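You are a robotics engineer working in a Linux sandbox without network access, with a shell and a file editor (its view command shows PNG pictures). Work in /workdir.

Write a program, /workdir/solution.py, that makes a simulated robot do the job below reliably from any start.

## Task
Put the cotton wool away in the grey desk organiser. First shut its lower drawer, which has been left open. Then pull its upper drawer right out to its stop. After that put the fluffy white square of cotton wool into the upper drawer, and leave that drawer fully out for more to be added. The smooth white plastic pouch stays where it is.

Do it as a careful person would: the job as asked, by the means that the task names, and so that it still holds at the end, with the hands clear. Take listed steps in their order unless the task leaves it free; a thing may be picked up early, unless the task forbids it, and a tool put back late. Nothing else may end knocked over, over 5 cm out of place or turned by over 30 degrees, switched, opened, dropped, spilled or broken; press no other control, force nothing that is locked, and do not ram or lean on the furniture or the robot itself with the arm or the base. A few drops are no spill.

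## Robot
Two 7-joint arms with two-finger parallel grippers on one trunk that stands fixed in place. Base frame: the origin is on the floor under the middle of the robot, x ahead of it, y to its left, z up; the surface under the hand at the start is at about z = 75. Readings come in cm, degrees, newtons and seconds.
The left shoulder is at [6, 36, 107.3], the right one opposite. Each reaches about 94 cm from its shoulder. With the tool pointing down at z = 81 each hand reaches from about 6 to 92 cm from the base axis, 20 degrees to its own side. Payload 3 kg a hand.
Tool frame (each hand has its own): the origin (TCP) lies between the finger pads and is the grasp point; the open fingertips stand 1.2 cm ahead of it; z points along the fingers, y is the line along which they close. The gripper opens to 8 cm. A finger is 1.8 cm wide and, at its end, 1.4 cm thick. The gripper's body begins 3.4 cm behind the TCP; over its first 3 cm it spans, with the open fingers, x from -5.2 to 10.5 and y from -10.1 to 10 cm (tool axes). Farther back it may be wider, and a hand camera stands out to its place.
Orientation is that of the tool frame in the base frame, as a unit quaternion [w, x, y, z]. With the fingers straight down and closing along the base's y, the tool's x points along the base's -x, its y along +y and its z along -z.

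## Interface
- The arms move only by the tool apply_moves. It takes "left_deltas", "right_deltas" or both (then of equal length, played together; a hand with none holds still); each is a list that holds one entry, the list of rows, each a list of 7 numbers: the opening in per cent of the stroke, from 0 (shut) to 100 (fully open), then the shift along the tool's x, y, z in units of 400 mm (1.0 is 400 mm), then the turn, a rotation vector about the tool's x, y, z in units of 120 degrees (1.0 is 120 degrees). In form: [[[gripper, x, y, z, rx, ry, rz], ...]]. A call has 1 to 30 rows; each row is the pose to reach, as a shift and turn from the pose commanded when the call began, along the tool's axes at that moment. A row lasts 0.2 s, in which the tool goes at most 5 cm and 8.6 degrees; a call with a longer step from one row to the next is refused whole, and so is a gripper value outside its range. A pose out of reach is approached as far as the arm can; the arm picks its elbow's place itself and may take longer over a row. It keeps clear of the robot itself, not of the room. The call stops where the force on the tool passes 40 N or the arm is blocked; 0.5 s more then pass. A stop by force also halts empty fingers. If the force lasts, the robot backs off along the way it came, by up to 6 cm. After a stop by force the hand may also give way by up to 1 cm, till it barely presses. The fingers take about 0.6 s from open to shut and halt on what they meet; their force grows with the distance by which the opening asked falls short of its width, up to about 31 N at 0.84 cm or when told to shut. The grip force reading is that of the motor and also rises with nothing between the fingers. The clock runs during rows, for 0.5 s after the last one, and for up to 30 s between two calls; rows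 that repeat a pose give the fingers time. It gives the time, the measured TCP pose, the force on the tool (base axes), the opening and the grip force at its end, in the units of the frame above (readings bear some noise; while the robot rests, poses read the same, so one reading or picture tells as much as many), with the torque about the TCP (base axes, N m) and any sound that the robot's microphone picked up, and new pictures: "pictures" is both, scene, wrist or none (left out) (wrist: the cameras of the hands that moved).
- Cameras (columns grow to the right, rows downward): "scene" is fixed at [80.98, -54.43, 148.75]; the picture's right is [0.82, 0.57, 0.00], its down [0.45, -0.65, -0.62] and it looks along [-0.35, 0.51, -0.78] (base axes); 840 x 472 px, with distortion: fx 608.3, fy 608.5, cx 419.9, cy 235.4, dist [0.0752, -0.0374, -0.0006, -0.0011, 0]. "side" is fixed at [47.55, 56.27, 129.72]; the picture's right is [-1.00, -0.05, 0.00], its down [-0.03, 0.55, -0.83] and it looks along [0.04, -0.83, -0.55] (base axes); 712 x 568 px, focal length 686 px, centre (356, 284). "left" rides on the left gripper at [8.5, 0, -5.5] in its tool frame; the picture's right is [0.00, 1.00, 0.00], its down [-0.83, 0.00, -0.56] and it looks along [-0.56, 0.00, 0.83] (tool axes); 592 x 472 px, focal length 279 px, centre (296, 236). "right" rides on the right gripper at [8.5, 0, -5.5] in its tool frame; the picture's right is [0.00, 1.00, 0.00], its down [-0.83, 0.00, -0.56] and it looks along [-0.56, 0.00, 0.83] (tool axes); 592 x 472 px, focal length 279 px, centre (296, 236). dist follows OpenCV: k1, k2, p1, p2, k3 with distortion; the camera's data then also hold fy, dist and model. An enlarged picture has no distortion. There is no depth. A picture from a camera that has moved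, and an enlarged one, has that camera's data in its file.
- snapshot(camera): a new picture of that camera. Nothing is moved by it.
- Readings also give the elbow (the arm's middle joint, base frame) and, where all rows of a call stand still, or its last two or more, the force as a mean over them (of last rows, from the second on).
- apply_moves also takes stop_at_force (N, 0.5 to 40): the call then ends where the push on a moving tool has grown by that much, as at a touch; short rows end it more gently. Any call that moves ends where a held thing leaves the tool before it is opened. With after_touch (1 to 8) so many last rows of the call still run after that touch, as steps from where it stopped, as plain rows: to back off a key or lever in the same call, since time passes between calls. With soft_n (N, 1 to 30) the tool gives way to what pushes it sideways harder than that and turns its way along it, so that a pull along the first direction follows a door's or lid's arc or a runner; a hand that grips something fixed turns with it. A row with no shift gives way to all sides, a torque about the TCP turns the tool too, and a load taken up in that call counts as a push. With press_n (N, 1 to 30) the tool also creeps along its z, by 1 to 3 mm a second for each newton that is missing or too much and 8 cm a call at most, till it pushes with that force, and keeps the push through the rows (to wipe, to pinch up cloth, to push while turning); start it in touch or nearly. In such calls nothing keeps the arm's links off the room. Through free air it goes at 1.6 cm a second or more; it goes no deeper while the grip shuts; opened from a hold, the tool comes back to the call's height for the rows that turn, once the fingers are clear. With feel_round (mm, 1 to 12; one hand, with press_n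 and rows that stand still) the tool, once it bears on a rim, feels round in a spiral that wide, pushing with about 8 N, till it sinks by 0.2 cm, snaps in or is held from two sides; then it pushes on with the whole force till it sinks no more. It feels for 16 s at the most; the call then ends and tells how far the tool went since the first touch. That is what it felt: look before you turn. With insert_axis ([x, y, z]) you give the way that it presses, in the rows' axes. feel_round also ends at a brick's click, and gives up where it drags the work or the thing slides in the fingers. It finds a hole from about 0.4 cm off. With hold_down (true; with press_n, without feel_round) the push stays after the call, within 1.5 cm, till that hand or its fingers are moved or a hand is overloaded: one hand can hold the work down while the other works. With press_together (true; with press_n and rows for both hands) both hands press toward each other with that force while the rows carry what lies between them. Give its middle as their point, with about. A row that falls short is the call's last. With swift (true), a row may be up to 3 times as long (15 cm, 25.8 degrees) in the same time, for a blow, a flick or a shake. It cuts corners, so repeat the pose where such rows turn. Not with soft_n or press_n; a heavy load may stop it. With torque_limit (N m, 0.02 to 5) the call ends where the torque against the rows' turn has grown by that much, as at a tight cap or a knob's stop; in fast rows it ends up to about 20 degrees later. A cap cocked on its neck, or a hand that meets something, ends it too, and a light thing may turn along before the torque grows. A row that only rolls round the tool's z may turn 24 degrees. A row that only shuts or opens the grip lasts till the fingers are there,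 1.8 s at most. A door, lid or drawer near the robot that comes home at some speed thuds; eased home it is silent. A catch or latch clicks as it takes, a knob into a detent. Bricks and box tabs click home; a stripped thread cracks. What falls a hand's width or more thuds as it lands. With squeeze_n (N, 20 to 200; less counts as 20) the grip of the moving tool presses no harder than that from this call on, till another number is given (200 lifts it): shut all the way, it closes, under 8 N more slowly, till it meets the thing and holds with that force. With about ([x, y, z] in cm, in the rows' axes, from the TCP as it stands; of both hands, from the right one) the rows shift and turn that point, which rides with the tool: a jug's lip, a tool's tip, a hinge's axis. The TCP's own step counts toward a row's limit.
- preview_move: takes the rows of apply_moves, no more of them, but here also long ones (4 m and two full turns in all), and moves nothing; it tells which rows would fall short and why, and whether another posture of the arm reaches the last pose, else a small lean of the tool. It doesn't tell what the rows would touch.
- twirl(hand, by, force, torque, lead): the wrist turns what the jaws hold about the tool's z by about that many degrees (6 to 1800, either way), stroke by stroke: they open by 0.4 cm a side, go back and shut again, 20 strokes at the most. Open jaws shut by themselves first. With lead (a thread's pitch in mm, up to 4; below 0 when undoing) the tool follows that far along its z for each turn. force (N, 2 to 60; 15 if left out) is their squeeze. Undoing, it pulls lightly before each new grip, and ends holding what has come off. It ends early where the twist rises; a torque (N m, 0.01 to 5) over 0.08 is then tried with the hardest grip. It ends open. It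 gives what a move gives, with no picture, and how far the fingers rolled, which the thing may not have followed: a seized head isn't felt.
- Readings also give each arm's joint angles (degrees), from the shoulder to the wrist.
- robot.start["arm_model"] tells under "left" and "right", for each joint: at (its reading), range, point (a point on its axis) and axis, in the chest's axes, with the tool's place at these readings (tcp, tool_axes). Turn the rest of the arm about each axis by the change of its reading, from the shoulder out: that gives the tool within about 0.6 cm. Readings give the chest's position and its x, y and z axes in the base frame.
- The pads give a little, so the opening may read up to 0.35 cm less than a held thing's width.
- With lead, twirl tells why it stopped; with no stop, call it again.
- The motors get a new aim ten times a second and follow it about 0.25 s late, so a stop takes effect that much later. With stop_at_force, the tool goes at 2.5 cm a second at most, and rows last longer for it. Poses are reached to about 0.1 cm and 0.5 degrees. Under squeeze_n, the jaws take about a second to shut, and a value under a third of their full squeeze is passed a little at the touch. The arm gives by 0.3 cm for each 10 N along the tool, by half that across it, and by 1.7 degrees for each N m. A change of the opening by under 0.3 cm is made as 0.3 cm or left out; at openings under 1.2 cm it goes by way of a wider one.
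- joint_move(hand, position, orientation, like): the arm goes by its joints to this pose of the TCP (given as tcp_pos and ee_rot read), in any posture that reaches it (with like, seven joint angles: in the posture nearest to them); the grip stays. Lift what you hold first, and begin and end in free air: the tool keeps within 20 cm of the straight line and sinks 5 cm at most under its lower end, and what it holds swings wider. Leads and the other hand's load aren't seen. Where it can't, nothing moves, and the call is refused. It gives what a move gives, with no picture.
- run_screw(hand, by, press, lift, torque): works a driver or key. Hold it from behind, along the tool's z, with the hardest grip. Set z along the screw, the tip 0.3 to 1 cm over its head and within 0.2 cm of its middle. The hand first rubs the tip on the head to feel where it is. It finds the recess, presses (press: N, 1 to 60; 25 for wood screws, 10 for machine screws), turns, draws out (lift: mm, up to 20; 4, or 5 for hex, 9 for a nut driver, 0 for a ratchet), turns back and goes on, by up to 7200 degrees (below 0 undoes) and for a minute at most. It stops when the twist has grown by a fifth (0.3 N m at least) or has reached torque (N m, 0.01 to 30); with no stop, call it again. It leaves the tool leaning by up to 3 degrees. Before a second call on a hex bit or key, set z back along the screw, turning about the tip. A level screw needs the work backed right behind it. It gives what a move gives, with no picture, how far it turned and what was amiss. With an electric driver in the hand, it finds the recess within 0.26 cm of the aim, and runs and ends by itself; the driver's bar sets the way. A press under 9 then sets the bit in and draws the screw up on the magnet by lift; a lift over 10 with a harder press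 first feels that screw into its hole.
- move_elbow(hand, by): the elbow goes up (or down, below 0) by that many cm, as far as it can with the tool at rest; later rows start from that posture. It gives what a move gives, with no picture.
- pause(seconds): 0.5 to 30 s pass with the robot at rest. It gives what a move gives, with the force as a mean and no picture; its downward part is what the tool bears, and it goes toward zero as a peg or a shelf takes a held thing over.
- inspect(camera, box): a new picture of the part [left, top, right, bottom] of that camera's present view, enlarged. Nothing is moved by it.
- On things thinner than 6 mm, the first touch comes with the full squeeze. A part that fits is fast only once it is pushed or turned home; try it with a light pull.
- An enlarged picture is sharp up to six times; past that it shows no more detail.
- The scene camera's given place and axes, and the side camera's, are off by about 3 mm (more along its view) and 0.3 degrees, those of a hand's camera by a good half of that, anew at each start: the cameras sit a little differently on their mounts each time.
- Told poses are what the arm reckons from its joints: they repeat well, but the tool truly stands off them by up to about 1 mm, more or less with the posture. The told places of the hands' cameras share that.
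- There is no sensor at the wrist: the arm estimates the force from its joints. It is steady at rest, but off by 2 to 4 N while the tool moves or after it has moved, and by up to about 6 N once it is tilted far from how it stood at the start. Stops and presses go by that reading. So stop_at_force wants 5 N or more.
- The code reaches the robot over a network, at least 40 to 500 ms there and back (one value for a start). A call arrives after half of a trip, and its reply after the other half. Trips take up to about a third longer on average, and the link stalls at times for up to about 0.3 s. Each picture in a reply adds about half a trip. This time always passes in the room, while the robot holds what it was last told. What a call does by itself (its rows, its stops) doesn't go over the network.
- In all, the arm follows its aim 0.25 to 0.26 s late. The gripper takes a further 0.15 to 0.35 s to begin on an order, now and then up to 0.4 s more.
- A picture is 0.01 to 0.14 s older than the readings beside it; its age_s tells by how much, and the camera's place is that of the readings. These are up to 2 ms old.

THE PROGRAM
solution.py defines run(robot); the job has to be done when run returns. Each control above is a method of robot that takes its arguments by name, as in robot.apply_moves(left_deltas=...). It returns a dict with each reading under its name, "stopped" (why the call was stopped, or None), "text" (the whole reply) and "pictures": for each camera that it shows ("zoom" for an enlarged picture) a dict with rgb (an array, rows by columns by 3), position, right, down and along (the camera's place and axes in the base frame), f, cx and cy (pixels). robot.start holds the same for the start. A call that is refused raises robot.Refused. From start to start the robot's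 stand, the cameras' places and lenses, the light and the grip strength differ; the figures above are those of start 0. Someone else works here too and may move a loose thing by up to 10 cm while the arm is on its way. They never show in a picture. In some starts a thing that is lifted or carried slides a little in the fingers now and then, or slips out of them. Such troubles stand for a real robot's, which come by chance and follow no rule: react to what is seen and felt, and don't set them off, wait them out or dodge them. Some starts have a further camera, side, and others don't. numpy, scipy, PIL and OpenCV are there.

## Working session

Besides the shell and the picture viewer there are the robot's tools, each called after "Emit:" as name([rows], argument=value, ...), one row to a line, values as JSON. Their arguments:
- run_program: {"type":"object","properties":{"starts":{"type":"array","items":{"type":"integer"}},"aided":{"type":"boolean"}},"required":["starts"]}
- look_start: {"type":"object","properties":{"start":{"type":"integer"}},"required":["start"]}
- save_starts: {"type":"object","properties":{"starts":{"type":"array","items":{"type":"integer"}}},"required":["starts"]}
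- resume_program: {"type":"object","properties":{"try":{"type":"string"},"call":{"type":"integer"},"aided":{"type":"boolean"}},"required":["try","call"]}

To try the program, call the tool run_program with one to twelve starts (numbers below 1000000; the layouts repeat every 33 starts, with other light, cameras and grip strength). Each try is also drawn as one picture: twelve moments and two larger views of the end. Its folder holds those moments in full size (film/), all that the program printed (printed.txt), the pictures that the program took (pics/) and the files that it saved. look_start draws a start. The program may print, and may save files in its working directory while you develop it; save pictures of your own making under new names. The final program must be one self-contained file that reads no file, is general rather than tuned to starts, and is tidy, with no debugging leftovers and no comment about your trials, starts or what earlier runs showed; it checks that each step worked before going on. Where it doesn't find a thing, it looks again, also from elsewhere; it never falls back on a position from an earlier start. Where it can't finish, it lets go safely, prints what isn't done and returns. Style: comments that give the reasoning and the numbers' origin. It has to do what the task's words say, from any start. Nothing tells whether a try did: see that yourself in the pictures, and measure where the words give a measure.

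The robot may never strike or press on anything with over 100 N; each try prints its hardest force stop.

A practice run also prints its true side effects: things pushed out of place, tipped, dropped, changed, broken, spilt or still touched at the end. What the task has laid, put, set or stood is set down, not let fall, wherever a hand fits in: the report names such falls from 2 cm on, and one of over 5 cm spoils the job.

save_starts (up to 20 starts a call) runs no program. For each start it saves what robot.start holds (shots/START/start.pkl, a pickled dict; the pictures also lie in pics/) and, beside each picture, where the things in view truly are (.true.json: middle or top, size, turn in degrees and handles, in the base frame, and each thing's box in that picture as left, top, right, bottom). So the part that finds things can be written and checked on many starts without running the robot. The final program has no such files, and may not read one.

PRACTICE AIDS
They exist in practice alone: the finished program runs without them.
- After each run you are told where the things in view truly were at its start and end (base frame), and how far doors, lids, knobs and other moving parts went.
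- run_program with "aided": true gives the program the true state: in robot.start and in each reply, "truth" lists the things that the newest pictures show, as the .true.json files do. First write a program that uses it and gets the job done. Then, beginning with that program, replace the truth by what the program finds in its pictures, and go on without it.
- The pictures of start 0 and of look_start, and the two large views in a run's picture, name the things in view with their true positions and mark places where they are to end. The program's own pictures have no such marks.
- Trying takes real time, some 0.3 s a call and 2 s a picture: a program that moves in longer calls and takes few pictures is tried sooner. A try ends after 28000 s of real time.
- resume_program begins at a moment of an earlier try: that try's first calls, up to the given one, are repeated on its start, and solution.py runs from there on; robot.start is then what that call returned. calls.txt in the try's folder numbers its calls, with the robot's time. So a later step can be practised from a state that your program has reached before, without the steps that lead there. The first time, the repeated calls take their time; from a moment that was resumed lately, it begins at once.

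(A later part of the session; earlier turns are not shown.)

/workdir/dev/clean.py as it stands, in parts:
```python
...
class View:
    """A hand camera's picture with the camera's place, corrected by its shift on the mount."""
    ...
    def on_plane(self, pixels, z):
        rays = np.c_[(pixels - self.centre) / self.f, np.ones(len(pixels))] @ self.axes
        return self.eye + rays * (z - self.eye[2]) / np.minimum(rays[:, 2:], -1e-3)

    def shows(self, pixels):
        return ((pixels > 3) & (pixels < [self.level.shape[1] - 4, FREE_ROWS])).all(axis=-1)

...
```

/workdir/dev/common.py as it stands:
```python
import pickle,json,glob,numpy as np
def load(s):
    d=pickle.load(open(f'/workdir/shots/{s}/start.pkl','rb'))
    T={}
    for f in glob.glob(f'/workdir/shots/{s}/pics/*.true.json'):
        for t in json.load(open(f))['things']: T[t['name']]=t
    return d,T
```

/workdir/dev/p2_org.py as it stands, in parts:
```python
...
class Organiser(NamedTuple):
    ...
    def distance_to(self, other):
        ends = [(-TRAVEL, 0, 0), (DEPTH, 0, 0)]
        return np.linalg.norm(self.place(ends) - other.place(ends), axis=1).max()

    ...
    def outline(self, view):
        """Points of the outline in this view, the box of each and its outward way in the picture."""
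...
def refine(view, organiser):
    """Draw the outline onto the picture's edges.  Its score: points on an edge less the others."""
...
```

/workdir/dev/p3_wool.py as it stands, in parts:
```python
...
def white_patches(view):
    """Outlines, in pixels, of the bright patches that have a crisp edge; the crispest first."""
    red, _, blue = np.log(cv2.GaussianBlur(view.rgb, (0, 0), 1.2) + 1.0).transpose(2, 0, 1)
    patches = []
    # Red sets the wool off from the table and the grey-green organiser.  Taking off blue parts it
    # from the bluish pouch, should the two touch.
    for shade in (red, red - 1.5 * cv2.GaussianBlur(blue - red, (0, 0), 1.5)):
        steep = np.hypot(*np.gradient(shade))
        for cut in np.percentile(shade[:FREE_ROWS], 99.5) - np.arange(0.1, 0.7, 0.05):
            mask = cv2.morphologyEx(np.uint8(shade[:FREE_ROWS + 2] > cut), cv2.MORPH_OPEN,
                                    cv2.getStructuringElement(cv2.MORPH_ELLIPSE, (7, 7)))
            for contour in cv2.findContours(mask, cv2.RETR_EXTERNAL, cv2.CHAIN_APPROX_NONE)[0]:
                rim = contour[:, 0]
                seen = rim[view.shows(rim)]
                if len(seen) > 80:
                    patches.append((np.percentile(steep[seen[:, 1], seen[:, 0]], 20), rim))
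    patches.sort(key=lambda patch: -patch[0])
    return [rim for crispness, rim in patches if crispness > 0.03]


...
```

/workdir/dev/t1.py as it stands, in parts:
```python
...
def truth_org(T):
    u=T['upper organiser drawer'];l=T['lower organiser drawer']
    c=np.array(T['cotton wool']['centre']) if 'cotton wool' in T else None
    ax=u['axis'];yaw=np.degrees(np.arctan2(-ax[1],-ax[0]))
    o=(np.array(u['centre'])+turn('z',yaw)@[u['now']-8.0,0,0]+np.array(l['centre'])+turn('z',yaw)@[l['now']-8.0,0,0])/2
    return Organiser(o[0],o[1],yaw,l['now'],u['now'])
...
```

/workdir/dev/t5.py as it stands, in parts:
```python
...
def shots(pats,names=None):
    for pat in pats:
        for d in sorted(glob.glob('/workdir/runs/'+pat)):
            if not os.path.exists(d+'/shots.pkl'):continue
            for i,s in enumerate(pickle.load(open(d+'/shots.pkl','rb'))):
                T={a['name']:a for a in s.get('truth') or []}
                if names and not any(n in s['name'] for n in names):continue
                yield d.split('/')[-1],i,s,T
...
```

```bash
cd /workdir; cat dev/dbg.py; cat dev/inj.py; cat dev/mont.py; cat dev/t5.py; cat dev/ed.py; ls runs/021_start26 runs/021_start26/pics; for s in 26 27 28; do echo == $s; tail -n 25 runs/021_start$s/log.txt | cut -c1-200; done
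```

```text
# ---- practice logging
import pickle as _pk, sys as _sys, zlib as _zl
_run=run
class _Log:
    def __init__(s,r): s.r=r;s.start=r.start;s.Refused=r.Refused;s.n=0;s.shots=[]
    def __getattr__(s,name):
        def call(**k):
            o=getattr(s.r,name)(**k);s.n+=1
            f=_sys._getframe(1);st=[]
            while f and f.f_code.co_name!='run':
                if f.f_code.co_name not in('_play','<genexpr>','move','look','travel'):st.append(f.f_code.co_name)
                f=f.f_back
            who='<'.join(st[:2])
            if name=='apply_moves':
                h='left' if 'left_deltas' in k else 'right'
                x=[l[:150].replace('the force on the tool changed by as much as was asked','FELT').split(';')[0] if 'FELT' in l or 'changed by' in l else l[:200] for l in o['text'].split('\n') if not l.startswith(('left_','right_','chest','t:')) and 'joints allow' not in l]
                print(s.n,o['t'],who,h[0],o[h+'_tcp_pos'],'F',o[h+'_contact_force'],'g',o[h+'_finger_gap'],('RF',o['right_contact_force']) if h=='left' and 'stop_at_force' in k else '',[int(a) for a in o[h+'_joint angles']],*x)
            for c,p in (o.get('pictures') or {}).items():
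                s.shots.append(dict(p,cam=c,truth=o.get('truth'),name=who,call=s.n,read={a:b for a,b in o.items() if a.startswith(c)}))
                t={a['name']:a for a in o.get('truth') or []};w=t.get('cotton wool')
                print(s.n,'shot',len(s.shots)-1,who,[t[a]['now'] for a in t if 'now' in t[a]],w and (w['centre'],w['top_z']))
            return o
        return call
_so,_sw,_fm=see_organiser,see_wool,find_mount_shift
def see_organiser(v,e=None):
    o=_so(v,e);print('    org',o and (np.round(o,2).tolist(),int(refine(v,o)[0]),len(o.outline(v)[0])));return o
def see_wool(*a,**k):
    o=_sw(*a,**k);print('    wool',o and [np.round(np.array(x,float),2).tolist() for x in o[:3]]);return o
_wd=wool_at_drawer
def wool_at_drawer(*a):
    o=_wd(*a);print('    drawer',o);return o
_M=[]
def find_mount_shift(v):
    o=_fm(v);_M.append(o);print('    mount',o.round(2));return o
def run(robot):
    r=_Log(robot)
    import io,contextlib
    b=io.StringIO()
    try:
        with contextlib.redirect_stdout(b): _run(r)
    finally:
        open('log.txt','w').write(b.getvalue())
        for p in r.shots:
            if len(_M)>1:p['mount']=_M[p['cam']=='right']
        _pk.dump(r.shots,open('shots.pkl','wb'))
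        print('thuds',b.getvalue().count('thud'))
        for l in b.getvalue().split('\n'):
            if any(k in l for k in('ot done','reach','held','left the','passed','block')):print(l[:30],l[-110:])
_K={(48.76, -39.2, 96.85): 0, (55.05, -42.86, 104.43): 1, (49.93, -33.64, 105.99): 2, (46.76, -34.91, 98.73): 3, (48.27, -35.37, 104.21): 4, (44.22, -32.69, 102.45): 5, (44.8, -25.75, 104.12): 6, (45.15, -30.8, 106.04): 7, (52.31, -37.59, 102.79): 8, (50.03, -37.51, 106.15): 9, (55.88, -32.32, 102.01): 10, (51.27, -31.77, 100.89): 11, (42.33, -29.15, 97.03): 12, (49.0, -26.63, 106.01): 13, (59.11, -33.6, 105.99): 14, (40.53, -33.14, 106.14): 15, (52.4, -27.64, 106.94): 16, (52.68, -30.35, 97.35): 17, (46.18, -34.75, 97.63): 18, (47.78, -34.24, 105.91): 19, (49.94, -37.54, 106.0): 20, (50.36, -33.45, 104.51): 21, (54.17, -33.86, 102.78): 22, (49.68, -32.07, 102.74): 23, (46.67, -30.05, 96.15): 24, (46.83, -34.66, 98.98): 25, (48.57, -39.36, 103.43): 26, (45.23, -37.38, 99.83): 27, (52.53, -32.79, 99.71): 28, (55.15, -42.83, 99.02): 29, (53.71, -40.92, 100.12): 30, (46.09, -36.4, 106.94): 31, (59.05, -36.4, 104.09): 32, (46.65, -35.86, 104.74): 33, (47.38, -38.21, 97.27): 34, (51.28, -34.13, 99.81): 35, (44.93, -30.56, 96.08): 36, (47.7, -33.53, 106.78): 37, (56.52, -32.13, 106.31): 38}

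_PLAN=__PLAN__
_run2=run
def run(robot):
    p=np.array(robot.start['right_tcp_pos']);s=_K[min(_K,key=lambda k:np.linalg.norm(p-k))]
    plan=_PLAN.get(s) or _PLAN.get(s%33) or _PLAN.get(s+33);kind,*a=plan;print('PLAN',s,plan);done=[]
    lay,find,pick=Job.lay_wool,Job.find_wool,Job.pick_wool
    def lay2(self):
        h,o=self.right,self.organiser
        if not done and kind=='drop':
            done.append(1);f,z=a
            q=h.aim.position+f*(o.at(-6.8,0,19)-h.aim.position)
            h.move(Pose(q,attitude(o.yaw,-10*f)),Pose(np.r_[q[:2],75+z]),stride=2.);h.move(Pose(gap=7));h.move(Pose(),Pose(),Pose(q));h.move(Pose(gap=0))
        if not done and kind=='move':
            done.append(1);u,v,y=a
            self.picked_at=Pose(o.at(u,v,1.5),attitude(o.yaw+y),0);self.put_back();return
        if not done and kind=='org':
            done.append(1);self.organiser=o._replace(x=o.x+a[0],y=o.y+a[1],yaw=o.yaw+a[2])
        lay(self)
    def find2(self):
        w=find(self)
        if not done and kind=='off':
            done.append(1);return w._replace(centre=w.centre+turn('z',w.yaw)@[a[0],a[1],0],yaw=w.yaw+a[2])
        if not done and kind=='gone':
            done.append(1);d=np.r_[a,0];return w._replace(centre=w.centre+d,edge=w.edge+d)
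        return w
    Job.lay_wool,Job.find_wool=lay2,find2
    _run2(robot)
import sys,pickle,cv2,numpy as np
S=pickle.load(open(sys.argv[1]+'/shots.pkl','rb'))
idx=eval(sys.argv[2]) if len(sys.argv)>2 else range(len(S))
n=int(sys.argv[3]) if len(sys.argv)>3 else 3
W=int(sys.argv[4]) if len(sys.argv)>4 else 592;H=W*472//592
t=[]
for i in idx:
    im=S[i]['rgb'];k=min(W/im.shape[1],H/im.shape[0]);im=cv2.resize(im,None,fx=k,fy=k,interpolation=cv2.INTER_AREA)
    o=np.zeros((H,W,3),np.uint8);o[:im.shape[0],:im.shape[1]]=im[:H,:W]
    cv2.putText(o,f"{i} {S[i].get('name') or ''}",(5,20),0,.6,(255,255,0),2);t.append(o)
while len(t)%n:t.append(t[0]*0)
cv2.imwrite('/workdir/dev/m.png',np.vstack([np.hstack(t[i:i+n]) for i in range(0,len(t),n)])[...,::-1])
print([(i,s['cam'],s['rgb'].shape[:2]) for i,s in enumerate(S)])
import sys,pickle,glob
exec(open('t1.py').read().split("if __name__")[0])
def shots(pats,names=None):
    for pat in pats:
        for d in sorted(glob.glob('/workdir/runs/'+pat)):
            if not os.path.exists(d+'/shots.pkl'):continue
            for i,s in enumerate(pickle.load(open(d+'/shots.pkl','rb'))):
                T={a['name']:a for a in s.get('truth') or []}
                if names and not any(n in s['name'] for n in names):continue
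                yield d.split('/')[-1],i,s,T
def tile(ims,n=3,W=592):
    H=W*472//592;t=[cv2.resize(i,(W,H),interpolation=cv2.INTER_AREA) for i in ims]
    while len(t)%n:t.append(t[0]*0)
    cv2.imwrite('/workdir/dev/m.png',np.vstack([np.hstack(t[i:i+n]) for i in range(0,len(t),n)])[...,::-1])
if __name__=='__main__':
    ims=[]
    for d,i,s,T in shots(sys.argv[1:],['observe']):
        if 'upper organiser drawer' not in T or 'lower organiser drawer' not in T: continue
        t=truth_org(T);v=View(s,s['mount'])
        e=t._replace(x=t.x+.3,y=t.y-.3,yaw=t.yaw+1)
        sh,o=refine(v,e)
        print(d,i,s['name'][8:18],len(t.outline(v)[0]),(t.lower,t.upper),(np.array(o)-t).round(2),round(sh,2))
        ims.append(draw(v,t))
    tile(ims[-9:])
def sub(f,a,b):
    f='/workdir/dev/'+f;s=open(f).read();assert s.count(a)==1,(f,a,s.count(a));open(f,'w').write(s.replace(a,b))
runs/021_start26:
calls.txt
film
film.png
log.txt
pics
printed.txt
shots.pkl
solution.py

runs/021_start26/pics:
000_left.json
000_left.png
000_right.json
000_right.png
000_scene.json
000_scene.png
000_side.json
000_side.png
003_left.json
003_left.png
004_right.json
004_right.png
007_right.json
007_right.png
009_right.json
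009_right.png
016_left.json
016_left.png
025_left.json
025_left.png
037_left.json
037_left.png
043_right.json
043_right.png
046_right.json
046_right.png
048_right.json
048_right.png
052_right.json
052_right.png
063_right.json
063_right.png
066_right.json
066_right.png
068_right.json
068_right.png
070_right.json
070_right.png
073_right.json
073_right.png
075_right.json
075_right.png
078_right.json
078_right.png
080_right.json
080_right.png
== 26
49 shot 11 find_organiser<stow_wool [0.0, 13.0] ([53.7, -15.2, 82.8], 85.6)
    org None
50 98.5 find_organiser<stow_wool r [59.81, -23.98, 106.05] F [0.4, -0.6, -2.1] g 8.0  [3, 1, 9, 118, 0, 60, 13]
51 shot 12 find_organiser<stow_wool [0.0, 13.0] ([53.7, -15.2, 82.8], 85.6)
    org ([63.47, -19.82, -3.11, 0.7, 12.98], 102, 230)
52 99.9 find_organiser<stow_wool r [55.4, -21.82, 101.93] F [0.9, -0.2, -0.4] g 8.0  [5, -2, 10, 129, 0, 53, 19]
53 shot 13 find_organiser<stow_wool [0.0, 13.0] ([53.7, -15.2, 82.8], 85.6)
    org None
54 102.0 find_organiser<stow_wool r [49.8, -23.84, 108.07] F [0.9, 0.0, -1.3] g 8.0  [5, -16, 9, 135, 2, 61, 13]
55 shot 14 find_organiser<stow_wool [0.0, 13.0] ([53.7, -15.2, 82.8], 85.6)
    org ([63.45, -19.82, -2.84, 0.81, 12.95], 80, 205)
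56 104.1 find_organiser<stow_wool r [55.52, -21.91, 101.99] F [0.7, 0.9, -1.0] g 8.0  [5, -2, 10, 128, 0, 53, 19]
57 shot 15 find_organiser<stow_wool [0.0, 13.0] ([53.7, -15.2, 82.8], 85.6)
    org None
58 106.4 find_organiser<stow_wool r [59.87, -7.95, 105.97] F [-0.3, 0.3, -1.0] g 8.0  [12, 11, 16, 106, -4, 63, 30]
59 shot 16 find_organiser<stow_wool [0.0, 13.0] ([53.7, -15.2, 82.8], 85.6)
    org None
60 109.7 find_organiser<stow_wool r [59.76, -39.92, 106.17] F [0.9, 0.5, -0.5] g 8.0  [-5, 0, 0, 121, 0, 59, -3]
61 shot 17 find_organiser<stow_wool [0.0, 13.0] ([53.7, -15.2, 82.8], 85.6)
    org ([63.5, -19.88, -3.5, 0.15, 13.01], 181, 251)
62 111.7 find_organiser<stow_wool r [55.64, -21.93, 101.84] F [0.0, 0.3, -1.3] g 8.0  [4, -1, 11, 129, 0, 52, 19]
63 shot 18 find_organiser<stow_wool [0.0, 13.0] ([53.7, -15.2, 82.8], 85.6)
    org None
Not done: putting the cotton wool in (the organiser was not found).
64 114.1 let_go l [45.13, 38.98, 106.94] F [-1.0, -1.2, 1.3] g 8.0  [1, -27, -5, 146, -2, 61, -22]
== 27
46 89.3 lay2<stow_wool r [59.09, -18.88, 93.94] F [1.6, 0.8, -1.1] g 0.0  [5, 15, 12, 116, 0, 56, 23]
47 90.1 carry<lay_wool r [59.09, -18.89, 93.94] F [1.8, 0.8, -1.2] g 0.0  [5, 15, 12, 116, 0, 56, 23]
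48 91.3 find_organiser<stow_wool r [57.99, -21.26, 101.97] F [0.7, 0.8, -2.5] g 7.96  [4, 1, 11, 124, 0, 53, 22]
49 shot 11 find_organiser<stow_wool [0.0, 13.0] ([59.3, -16.4, 83.6], 85.9)
    org None
50 93.0 find_organiser<stow_wool r [59.8, -24.01, 105.97] F [0.5, 1.2, -0.4] g 7.96  [2, 1, 10, 118, 0, 60, 12]
51 shot 12 find_organiser<stow_wool [0.0, 13.0] ([59.3, -16.4, 83.6], 85.9)
    org None
52 94.8 find_organiser<stow_wool r [49.78, -24.01, 107.91] F [1.5, -0.2, -1.6] g 7.96  [4, -16, 10, 135, 3, 60, 12]
53 shot 13 find_organiser<stow_wool [0.0, 13.0] ([59.3, -16.4, 83.6], 85.9)
    org ([66.14, -19.21, -6.7, 11.37, 13.02], 75, 195)
54 96.6 find_organiser<stow_wool r [57.99, -20.84, 101.94] F [1.0, -0.1, 0.3] g 7.96  [3, 2, 12, 123, 0, 53, 23]
55 shot 14 find_organiser<stow_wool [0.0, 13.0] ([59.3, -16.4, 83.6], 85.9)
    org None
56 98.7 find_organiser<stow_wool r [59.82, -7.96, 105.94] F [-0.2, 0.3, -1.7] g 7.96  [10, 11, 18, 106, -4, 62, 30]
57 shot 15 find_organiser<stow_wool [0.0, 13.0] ([59.3, -16.4, 83.6], 85.9)
    org None
58 101.7 find_organiser<stow_wool r [59.73, -40.01, 106.03] F [1.0, 0.9, -0.6] g 7.96  [-6, -1, 2, 121, 0, 59, -4]
59 shot 16 find_organiser<stow_wool [0.0, 13.0] ([59.3, -16.4, 83.6], 85.9)
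    org ([66.1, -19.69, -6.73, 11.61, 13.04], 101, 291)
60 103.5 find_organiser<stow_wool r [57.84, -21.16, 102.02] F [-0.1, -0.5, -0.3] g 7.96  [3, 1, 12, 124, 0, 53, 23]
61 shot 17 find_organiser<stow_wool [0.0, 13.0] ([59.3, -16.4, 83.6], 85.9)
    org None
Not done: putting the cotton wool in (the organiser was not found).
62 105.5 let_go l [45.1, 38.98, 107.01] F [-0.6, -0.9, -0.4] g 8.0  [-1, -27, -2, 146, -1, 60, -23]
== 28
58 shot 17 find_wool<find2 [0.0, 13.0] ([45.7, 1.0, 77.1], 79.0)
    wool [[67.93, 37.0, 75.6], -30.54, 0.0]
59 109.5 find_wool<find2 r [64.23, 16.29, 97.49] F [-0.3, 0.7, -0.2] g 5.61  [38, 66, 10, 25, -5, 91, 55] right hand out of reach, approached as far as the arm can: row 5 (row 5: the arm is stretched;
60 shot 18 find_wool<find2 [0.0, 13.0] ([45.7, 1.0, 77.1], 79.0)
    wool [[64.42, 39.43, 75.6], -27.51, 0.0]
61 110.6 find_wool<find2 r [64.17, 16.38, 97.48] F [-0.9, 1.2, 2.1] g 5.61  [38, 68, 10, 22, -5, 92, 55] right hand out of reach, approached as far as the arm can: row 1 (row 1: the arm is stretched; 
62 shot 19 find_wool<find2 [0.0, 13.0] ([45.7, 1.0, 77.1], 79.0)
    wool [[64.25, 39.46, 75.6], -27.22, 0.0]
63 111.7 find_wool<find2 r [64.06, 16.61, 97.44] F [1.0, -0.6, 1.9] g 5.61  [38, 68, 10, 22, -5, 92, 55] right hand out of reach, approached as far as the arm can: row 1 (row 1: the arm is stretched; 
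64 shot 20 find_wool<find2 [0.0, 13.0] ([45.7, 1.0, 77.1], 79.0)
    wool [[50.7, 14.16, 75.6], 126.91, 0.0]
65 114.1 find_wool<find2 r [59.57, 15.78, 95.45] F [-0.1, -0.9, 0.8] g 5.61  [33, 47, 16, 65, -11, 72, 14] right hand out of reach, approached as far as the arm can: row 7 (row 7: the arm would meet t
66 shot 21 find_wool<find2 [0.0, 13.0] ([45.7, 1.0, 77.1], 79.0)
    wool None
67 118.0 find_wool<find2 r [44.23, -25.96, 103.92] F [-0.6, 1.6, -0.9] g 5.61  [7, -18, 5, 141, 4, 67, 10]
68 shot 22 find_wool<find2 [0.0, 13.0] ([45.7, 1.0, 77.1], 79.0)
    wool [[45.98, 2.79, 75.6], 50.78, 1.0]
69 121.2 find_wool<find2 r [46.05, 2.7, 91.62] F [1.2, 0.4, -0.6] g 5.61  [24, 14, 19, 125, -7, 40, -2]
70 shot 23 find_wool<find2 [0.0, 13.0] ([45.7, 1.0, 77.1], 79.0)
    wool None
71 123.7 find_wool<find2 r [45.59, 9.44, 99.27] F [0.1, 0.7, -0.6] g 5.61  [25, 16, 24, 109, -2, 57, 37] stops so far: 1, the hardest at 52 N stopped in row 7 (left hand): the force on the tool passed
72 shot 24 find_wool<find2 [0.0, 13.0] ([45.7, 1.0, 77.1], 79.0)
    wool [[46.08, 0.66, 75.6], 130.77, 1.0]
Not done: putting the cotton wool in (the cotton wool was not found).
73 126.0 let_go l [45.7, 40.38, 106.83] F [0.0, 0.0, -0.9] g 7.95  [-2, -24, -5, 144, 2, 62, -27] stops so far: 1, the hardest at 52 N
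```

```bash
cd /workdir; grep -n "" runs/021_start28/log.txt | sed -n '48,90p' | cut -c1-220; python3 - <<'E'
import pickle,cv2,numpy as np
t=[]
for s,idx in ((26,[11,12,17]),(27,[11,13,16]),(28,[11,12,13,14,15,23])):
    S=pickle.load(open(f'/workdir/runs/021_start{s}/shots.pkl','rb'))
    for i in idx:
        o=cv2.resize(S[i]['rgb'],(500,399),interpolation=cv2.INTER_AREA);cv2.putText(o,f"{s}:{i} {S[i]['name'][:20]}",(5,20),0,.6,(255,255,0),2);t.append(o)
cv2.imwrite('/workdir/dev/m.png',np.vstack([np.hstack(t[i:i+3]) for i in range(0,12,3)])[...,::-1])
E
```

```text
48:    wool [[45.28, 1.08, 75.6], -3.13, 1.0]
49:38 74.5 pick_wool<stow_wool r [46.81, 0.97, 77.97] F [-1.0, 2.1, 0.5] g 5.61  [27, 31, 13, 125, -16, 25, 56]
50:39 76.8 feel<pick_wool r [46.89, 0.98, 76.93] F [0.2, -0.2, 2.2] g 5.58  [27, 32, 12, 124, -17, 24, 57] stopped in row 9 (right hand): FELT
51:40 shot 10 pick_wool<stow_wool [0.0, 13.0] ([45.6, 1.0, 75.5], 75.7)
52:41 82.6 pick_wool<stow_wool r [46.87, 1.0, 76.94] F [-0.1, -0.9, 4.2] g 0.87  [27, 32, 12, 124, -17, 24, 57]
53:42 85.0 rise<pick_wool r [46.81, 1.02, 93.98] F [1.1, 0.2, -0.7] g 0.84  [22, 11, 19, 125, -5, 43, 49]
54:43 87.8 carry<lay_wool r [59.32, -16.47, 94.03] F [-0.2, 1.1, 0.2] g 0.84  [8, 17, 11, 114, 0, 57, 22]
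55:44 shot 11 drawer_below<lay_wool [0.0, 13.0] ([57.9, -16.3, 91.1], 94.7)
56:45 93.6 put_back<lay_wool r [46.82, 0.94, 78.84] F [0.8, 1.1, -0.5] g 8.01  [27, 30, 13, 125, -15, 26, 55]
57:46 95.6 rise<put_back r [46.76, 0.98, 91.9] F [0.4, 0.0, -0.8] g 8.01  [23, 13, 18, 126, -6, 41, 49]
58:47 97.6 find_organiser<stow_wool r [58.35, -18.94, 102.01] F [-1.4, 1.1, -0.5] g 8.01  [9, 3, 9, 121, 0, 54, 20]
59:48 shot 12 find_organiser<stow_wool [0.0, 13.0] ([45.7, 1.0, 77.1], 79.0)
60:    org ([66.25, -16.84, -2.51, 0.7, 12.92], 137, 173)
61:    drawer (np.float64(0.0), [])
62:49 99.6 find_wool<find2 r [47.88, -1.94, 103.86] F [0.7, 0.2, 0.3] g 5.61  [19, 5, 18, 115, 4, 67, 36]
63:50 shot 13 find_wool<find2 [0.0, 13.0] ([45.7, 1.0, 77.1], 79.0)
64:    wool [[45.74, 1.3, 75.6], 43.98, 1.0]
65:51 101.6 find_wool<find2 r [45.56, 1.38, 91.48] F [1.0, 0.7, 1.6] g 5.61  [21, 13, 22, 127, -8, 40, 5]
66:52 shot 14 find_wool<find2 [0.0, 13.0] ([45.7, 1.0, 77.1], 79.0)
67:    wool None
68:53 103.6 find_wool<find2 r [37.93, -1.93, 103.89] F [1.4, 1.6, -1.8] g 5.61  [21, -8, 22, 131, 11, 64, 38]
69:54 shot 15 find_wool<find2 [0.0, 13.0] ([45.7, 1.0, 77.1], 79.0)
70:    wool [[46.56, 1.27, 75.6], 44.51, 1.0]
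71:55 105.6 find_wool<find2 r [46.5, 1.35, 91.54] F [-0.6, -1.1, 0.3] g 5.61  [20, 14, 21, 126, -8, 40, 3]
72:56 shot 16 find_wool<find2 [0.0, 13.0] ([45.7, 1.0, 77.1], 79.0)
73:    wool None
74:57 107.6 find_wool<find2 r [61.96, 2.07, 102.0] F [-0.4, 1.5, -0.4] g 5.61  [22, 31, 13, 80, -1, 76, 35]
75:58 shot 17 find_wool<find2 [0.0, 13.0] ([45.7, 1.0, 77.1], 79.0)
76:    wool [[67.93, 37.0, 75.6], -30.54, 0.0]
77:59 109.5 find_wool<find2 r [64.23, 16.29, 97.49] F [-0.3, 0.7, -0.2] g 5.61  [38, 66, 10, 25, -5, 91, 55] right hand out of reach, approached as far as the arm can: row 5 (row 5: the arm is stretched; short by 3.5 cm 
78:60 shot 18 find_wool<find2 [0.0, 13.0] ([45.7, 1.0, 77.1], 79.0)
79:    wool [[64.42, 39.43, 75.6], -27.51, 0.0]
80:61 110.6 find_wool<find2 r [64.17, 16.38, 97.48] F [-0.9, 1.2, 2.1] g 5.61  [38, 68, 10, 22, -5, 92, 55] right hand out of reach, approached as far as the arm can: row 1 (row 1: the arm is stretched; short by 3.8 cm a
81:62 shot 19 find_wool<find2 [0.0, 13.0] ([45.7, 1.0, 77.1], 79.0)
82:    wool [[64.25, 39.46, 75.6], -27.22, 0.0]
83:63 111.7 find_wool<find2 r [64.06, 16.61, 97.44] F [1.0, -0.6, 1.9] g 5.61  [38, 68, 10, 22, -5, 92, 55] right hand out of reach, approached as far as the arm can: row 1 (row 1: the arm is stretched; short by 3.8 cm a
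84:64 shot 20 find_wool<find2 [0.0, 13.0] ([45.7, 1.0, 77.1], 79.0)
85:    wool [[50.7, 14.16, 75.6], 126.91, 0.0]
86:65 114.1 find_wool<find2 r [59.57, 15.78, 95.45] F [-0.1, -0.9, 0.8] g 5.61  [33, 47, 16, 65, -11, 72, 14] right hand out of reach, approached as far as the arm can: row 7 (row 7: the arm would meet the other arm; sho
87:66 shot 21 find_wool<find2 [0.0, 13.0] ([45.7, 1.0, 77.1], 79.0)
88:    wool None
89:67 118.0 find_wool<find2 r [44.23, -25.96, 103.92] F [-0.6, 1.6, -0.9] g 5.61  [7, -18, 5, 141, 4, 67, 10]
90:68 shot 22 find_wool<find2 [0.0, 13.0] ([45.7, 1.0, 77.1], 79.0)
```

View /workdir/dev/m.png

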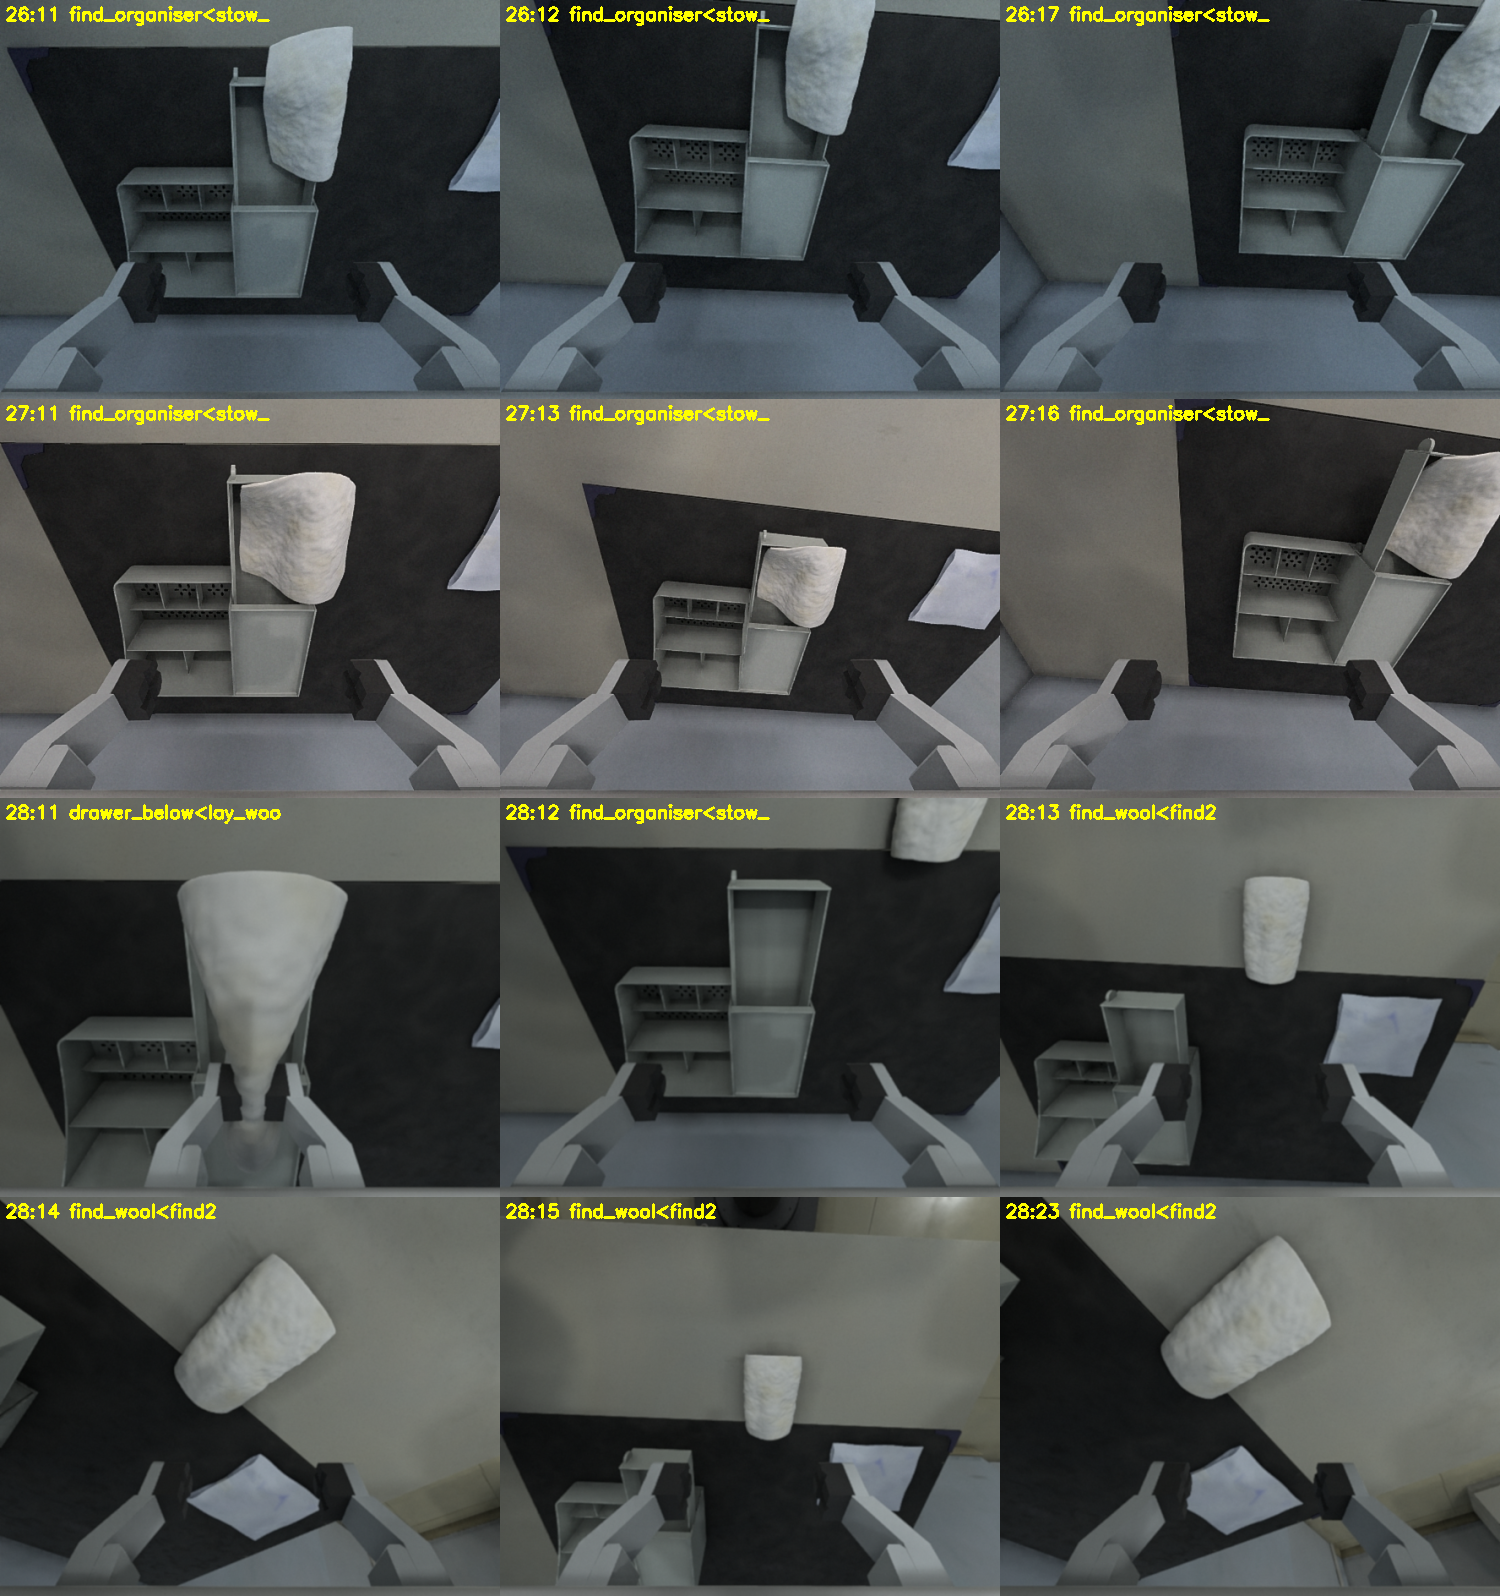

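```bash
cd /workdir/dev; cat t1.py | head -40; cat t6.py; cat t7.py; python3 - <<'E'
import json,glob,numpy as np
P=np.array([json.load(open(f))['position'] for f in glob.glob('/workdir/shots/*/pics/000_side.json')]);print(P.min(0),P.max(0))
E
```

```text
import time
exec(open('p1_head.py').read()+open('p2_org.py').read())
from common import load
import os
def truth_org(T):
    u=T['upper organiser drawer'];l=T['lower organiser drawer']
    c=np.array(T['cotton wool']['centre']) if 'cotton wool' in T else None
    ax=u['axis'];yaw=np.degrees(np.arctan2(-ax[1],-ax[0]))
    o=(np.array(u['centre'])+turn('z',yaw)@[u['now']-8.0,0,0]+np.array(l['centre'])+turn('z',yaw)@[l['now']-8.0,0,0])/2
    return Organiser(o[0],o[1],yaw,l['now'],u['now'])
def draw(v,o):
    im=np.clip(v.rgb*1.3,0,255).astype(np.uint8).copy()
    if o:
        for p in v.pixels(o.place(o.outline(v)[0])): cv2.circle(im,(int(round(p[0])),int(round(p[1]))),1,(255,0,0),-1)
    return im
if __name__=='__main__':
  E=[];ims=[]
  for s in sorted(map(int,os.listdir('../shots'))):
    d,T=load(s);m=find_mount_shift(View(d['pictures']['right']));ims+=[m,find_mount_shift(View(d['pictures']['left']))];v=View(d['pictures']['right'],m);t=truth_org(T);t0=time.time()
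    o=see_organiser(v)
    n=len(t.outline(v)[0])
    if o and n>135: e=np.array(o)-t;E.append(e)
    if n>135:print(s,n,m.round(2),o and (e.round(2).tolist(),round(refine(v,o,(3,))[1],2)),round(time.time()-t0,1))
  print(np.median(E,0),np.std(E,0))
  print(np.mean(ims,0),np.std(ims,0),np.abs(ims).max(0))
exec(open('t5.py').read().split("if __name__=='__main__':\n    ims")[0])
ims=[]
def samp(v,o,us,vs,hs):
    g=np.array(np.meshgrid(np.linspace(*us,8),np.linspace(*vs,8),np.linspace(*hs,2))).reshape(3,-1).T
    p=np.clip(np.int32(v.pixels(o.place(g))),0,[591,471]);L=np.log(cv2.GaussianBlur(v.rgb,(0,0),2)+1)
    return L[p[:,1],p[:,0]]
for d,i,s,T in shots(['017*','018*']):
    if i not in(7,16):continue
    t=truth_org(T);v=View(s,s['mount'])
    top=np.median(samp(v,t,(2,10),(-3,3),(10.5,10.5)),0)
    w=samp(v,t,(-11,-2),(-2.5,2),(8,8))-top
    F=lambda w:np.c_[w[:,1],w[:,0]-w[:,1],w[:,2]-w[:,1]]
    q=np.percentile(F(w),[5,50,95],axis=0).T.round(2)
    if i==7:print(d[4:].ljust(8),np.exp(top).round(),*q,end=' || ')
    else:
        print(*q,T['cotton wool']['top_z'])
        L=np.log(cv2.GaussianBlur(v.rgb,(0,0),2)+1)-top
        f=L[...,1]+6*(L[...,0]-L[...,1])
        ims+=[np.hstack([s['rgb'][:260,230:440],np.repeat(np.uint8(np.clip(128+f[:260,230:440,None]*200,0,255)),3,2)])]
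cv2.imwrite('m.png',np.vstack([np.hstack(ims[i:i+4]) for i in range(0,16,4)])[...,::-1])
exec(open('t5.py').read().split("if __name__=='__main__':\n    ims")[0]);exec(open('p3_wool.py').read())
E={}
for d,i,s,T in shots(['017*','018*']):
    v=View(s,s['mount'])
    if 'upper organiser drawer' in T and 'lower organiser drawer' in T:t=truth_org(T)
    if i in(2,3,4,5,6,7,11,12,16):
        sc,o=refine(v,t._replace(x=t.x+.2,y=t.y-.2));E.setdefault(i,[]).append(np.r_[np.array(o)-t,sc,len(t.outline(v)[0]),t.local(o.at(-o.upper,0,0))[:2]+[t.upper,0]])
    if i==9:
        w=see_wool(v,t);rim=[r for r in white_patches(v) if np.linalg.norm(v.on_plane(r,75.6)[:,:2].mean(0)-w.centre)<3][0];g=v.on_plane(rim,75.6)
    if i==10:
        out=[]
        for sh in([0,0,0],[1,0,0],[-1,0,0],[0,1,0],[2,0,0],[-2,0,0],[0,-2,0]):
            c=g.mean(0);a,b=[v.pixels(c+k*(g-c)+sh) for k in(.88,1.1)];ok=v.shows(a)&v.shows(b)
            out.append(np.mean((v.level_at(a)-v.level_at(b))[ok]>0.08).round(2))
        print(d,np.array(out),(w.centre-T['cotton wool']['centre'][:2]).round(2),round(w.yaw-t.yaw,1),np.round(w.size,1))
np.set_printoptions(suppress=True,linewidth=200)
for i in E:print(i,np.mean(E[i],0).round(2),np.std(E[i],0).round(2),np.min(E[i],0)[5])
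[-18.39 -70.35 104.47] [103.07 217.51 234.22]
```

```bash
cd /workdir/dev; cat > t8.py <<'E'
exec(open('t5.py').read().split("if __name__=='__main__':\n    ims")[0]);exec(open('p3_wool.py').read())
np.set_printoptions(suppress=True,linewidth=200)
for d,i,s,T in shots(['020*','021*']):
    v=View(s,s['mount'])
    if 'upper organiser drawer' in T and 'lower organiser drawer' in T:t=truth_org(T)
    if 'drawer_below' in s['name'] or (d[-2:] in('26','27') and i>=11):
        out=[]
        for sh in ((.2,-.2),(3,0),(-3,0),(0,3),(0,-3),(6,0),(0,6)):
            e=t._replace(x=t.x+sh[0],y=t.y+sh[1]);sc,o=refine(v,e);n=len(o.outline(v)[0])
            out.append((int(sc+n)//2,n,round(float(o.distance_to(e)),1)))
        print(d,i,s['name'][:8],*out)
E
python3 t8.py; python3 - <<'E'
import json,glob,numpy as np
P=np.array([json.load(open(f))['position'] for f in glob.glob('/workdir/shots/*/pics/000_s*.json') if 'true' not in f]);d=np.linalg.norm(P-[42,42,120],axis=1);print(P[np.argsort(d)[:6]])
E
```

```text
020_start19 11 drawer_b (116, 139, 0.3) (41, 112, 1.6) (64, 136, 1.5) (69, 141, 2.3) (52, 137, 1.4) (33, 66, 0.0) (36, 151, 0.7)
020_start20 11 drawer_b (114, 140, 0.2) (40, 112, 1.8) (47, 137, 1.4) (63, 142, 1.9) (55, 138, 1.9) (34, 68, 0.0) (36, 151, 1.4)
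020_start21 11 drawer_b (108, 140, 0.6) (37, 113, 1.3) (38, 143, 1.2) (71, 140, 2.1) (48, 137, 1.6) (33, 66, 0.0) (32, 148, 0.4)
020_start22 11 drawer_b (116, 139, 0.3) (40, 113, 1.5) (50, 148, 1.6) (69, 139, 2.3) (52, 139, 1.6) (33, 67, 0.0) (32, 150, 1.0)
021_start23 15 drawer_b (106, 138, 0.5) (39, 111, 1.4) (53, 138, 1.5) (71, 139, 2.0) (51, 136, 1.7) (32, 65, 0.0) (34, 153, 0.9)
021_start24 17 drawer_b (105, 141, 0.4) (40, 114, 1.7) (65, 140, 1.7) (75, 145, 1.9) (51, 139, 1.4) (41, 82, 0.0) (36, 152, 0.9)
021_start25 34 drawer_b (97, 139, 0.4) (23, 112, 1.5) (29, 135, 1.3) (67, 143, 1.5) (49, 137, 1.2) (33, 66, 0.0) (33, 150, 0.9)
021_start26 11 find_org (108, 175, 0.5) (51, 164, 1.4) (108, 175, 2.9) (42, 165, 0.3) (44, 173, 1.3) (64, 156, 0.8) (33, 176, 0.3)
021_start26 12 find_org (166, 230, 0.4) (126, 224, 0.3) (169, 233, 2.9) (49, 203, 0.6) (47, 186, 1.0) (122, 222, 3.1) (34, 204, 0.4)
021_start26 13 find_org (109, 175, 0.4) (50, 164, 1.4) (109, 175, 2.9) (40, 167, 0.3) (47, 173, 1.2) (54, 159, 0.6) (34, 172, 0.3)
021_start26 14 find_org (142, 205, 0.5) (69, 186, 2.9) (123, 189, 2.9) (62, 177, 1.6) (50, 176, 0.8) (68, 182, 0.5) (35, 177, 0.4)
021_start26 15 find_org (108, 174, 0.4) (50, 163, 1.4) (108, 174, 2.9) (41, 171, 0.3) (48, 173, 1.2) (58, 156, 0.8) (33, 177, 0.3)
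021_start26 16 find_org (125, 232, 0.3) (82, 192, 0.4) (125, 232, 3.0) (82, 188, 3.8) (126, 229, 2.9) (66, 180, 0.5) (16, 258, 0.9)
021_start26 17 find_org (216, 251, 0.3) (173, 271, 0.4) (81, 230, 0.5) (53, 201, 0.7) (60, 210, 1.3) (145, 243, 1.7) (62, 178, 0.7)
021_start26 18 find_org (108, 175, 0.4) (50, 164, 1.4) (108, 175, 2.9) (41, 168, 0.3) (46, 173, 1.3) (61, 156, 0.9) (33, 177, 0.3)
021_start27 11 find_org (106, 174, 0.5) (45, 164, 1.4) (48, 178, 2.0) (67, 206, 0.3) (45, 172, 0.8) (42, 158, 1.0) (44, 180, 0.6)
021_start27 12 find_org (125, 203, 0.5) (78, 187, 0.3) (49, 193, 2.7) (69, 202, 0.5) (52, 194, 1.9) (58, 177, 1.7) (48, 225, 1.0)
021_start27 13 find_org (121, 172, 0.5) (56, 159, 2.9) (33, 185, 1.7) (78, 170, 0.6) (49, 170, 1.0) (51, 150, 1.3) (46, 169, 0.7)
021_start27 14 find_org (104, 174, 0.5) (42, 163, 1.4) (67, 172, 1.9) (67, 206, 0.4) (45, 173, 0.7) (43, 156, 1.0) (45, 179, 0.7)
021_start27 15 find_org (114, 194, 0.4) (62, 181, 0.4) (114, 194, 2.9) (100, 266, 4.1) (114, 194, 3.1) (70, 174, 0.8) (75, 205, 3.2)
021_start27 16 find_org (242, 289, 0.4) (182, 282, 0.5) (97, 264, 3.9) (73, 217, 0.9) (67, 214, 1.4) (165, 280, 1.8) (57, 201, 0.6)
021_start27 17 find_org (106, 174, 0.4) (43, 164, 1.4) (34, 175, 1.5) (70, 206, 0.4) (45, 174, 0.4) (58, 157, 0.9) (46, 179, 0.7)
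021_start28 11 drawer_b (70, 140, 0.6) (35, 113, 1.4) (70, 141, 2.8) (47, 143, 2.2) (21, 140, 0.3) (33, 66, 0.0) (24, 153, 1.0)
021_start29 11 drawer_b (117, 139, 0.4) (40, 112, 1.6) (44, 137, 0.9) (57, 141, 1.4) (46, 136, 1.0) (33, 66, 0.0) (33, 146, 0.8)
021_start30 11 drawer_b (111, 139, 0.3) (44, 112, 1.6) (69, 140, 1.5) (64, 139, 2.3) (49, 137, 1.3) (33, 66, 0.0) (36, 149, 0.9)
021_start31 14 drawer_b (109, 135, 0.3) (39, 110, 1.6) (43, 143, 1.4) (67, 136, 2.3) (47, 135, 1.2) (32, 65, 0.0) (32, 145, 0.8)
021_start32 11 drawer_b (87, 154, 0.3) (28, 133, 2.7) (92, 157, 2.7) (28, 157, 1.2) (36, 144, 0.3) (37, 125, 0.8) (25, 142, 0.7)
021_start32 19 drawer_b (76, 137, 0.5) (35, 111, 1.5) (29, 144, 1.5) (46, 137, 2.0) (28, 140, 1.0) (32, 65, 0.0) (26, 151, 0.8)
021_start32 24 drawer_b (97, 138, 0.4) (29, 111, 1.5) (38, 166, 1.5) (69, 140, 2.0) (53, 136, 1.5) (33, 66, 0.0) (36, 174, 1.5)
[[ 47.55  56.27 129.72]
 [ 55.57  52.78 127.95]
 [ 28.43  52.73 128.45]
 [ 38.46  49.93 137.55]
 [ 45.72  59.84 128.12]
 [ 54.57  52.26 133.11]]
```

```bash
cd /workdir/dev; cat > t9.py <<'E'
exec(open('t5.py').read().split("if __name__=='__main__':\n    ims")[0]);exec(open('p3_wool.py').read().replace("return [rim for crispness, rim in patches if crispness > 0.03]","return patches"))
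np.set_printoptions(suppress=True,linewidth=200)
for d,i,s,T in shots(['021_start28']):
    v=View(s,s['mount'])
    if i in (14,16,17,18,20):
        mat=np.median(v.rgb[v.level < 0.15], axis=0) + 1.0
        print(i,mat)
        for c,rim in white_patches(v)[:7]:
            e=v.on_plane(rim,75.6);m=cv2.moments(np.float32(e[:,:2]))
            inner = np.int32(0.5 * rim + 0.5 * rim.mean(axis=0));r,g,b=v.rgb[inner[:, 1], inner[:, 0]].mean(axis=0)
            print('  ',round(c,3),round(m['m00']),e.mean(0)[:2].round(),v.shows(rim).all(),round(b/r,2),round(b/r/mat[2]*mat[0],2))
E
python3 t9.py; python3 mont.py /workdir/runs/021_start28 "[16,17,18,20,21,24]" 3 450 >/dev/null
```

```text
14 [20. 21. 21.]
   0.031 9 [ 59. -16.] False 1.0 0.96
   0.027 8 [ 59. -16.] False 1.0 0.96
   0.024 797 [41.  3.] False 0.98 0.93
   0.018 106 [45.  1.] True 1.01 0.96
   0.018 118 [46.  1.] True 1.01 0.96
   0.016 105 [45.  1.] True 1.01 0.96
   0.015 794 [41.  3.] False 0.98 0.93
16 [20. 21. 21.]
   0.032 9 [ 59. -16.] False 1.0 0.95
   0.029 9 [ 59. -16.] False 1.0 0.95
   0.024 779 [41.  3.] False 0.98 0.93
   0.024 122 [46.  1.] True 1.01 0.96
   0.018 104 [45.  1.] True 1.01 0.96
   0.018 776 [41.  3.] False 0.98 0.93
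   0.018 103 [44.  1.] True 1.01 0.96
17 [27. 29. 29.]
   0.182 262 [64. 21.] True 1.16 1.08
   0.161 260 [64. 21.] True 1.16 1.08
   0.147 66 [67. 37.] False 0.88 0.82
   0.142 258 [64. 21.] True 1.16 1.08
   0.141 65 [67. 37.] False 0.88 0.82
   0.133 406 [48.  2.] False 0.98 0.91
   0.131 256 [64. 21.] True 1.16 1.08
18 [22. 24. 24.]
   0.206 263 [63. 21.] True 1.16 1.06
   0.19 262 [63. 21.] True 1.16 1.06
   0.171 261 [63. 21.] True 1.16 1.06
   0.156 152 [63. 39.] False 0.87 0.8
   0.153 151 [63. 39.] False 0.87 0.8
   0.147 56 [51. 17.] False 0.97 0.89
   0.146 259 [63. 21.] True 1.16 1.06
20 [22. 24. 24.]
   0.204 262 [63. 21.] True 1.16 1.06
   0.191 261 [63. 21.] True 1.16 1.06
   0.17 260 [63. 21.] True 1.16 1.06
   0.147 259 [63. 21.] True 1.16 1.06
   0.147 60 [51. 17.] False 0.97 0.89
   0.146 156 [63. 40.] False 0.87 0.8
   0.136 155 [63. 40.] False 0.87 0.8
```

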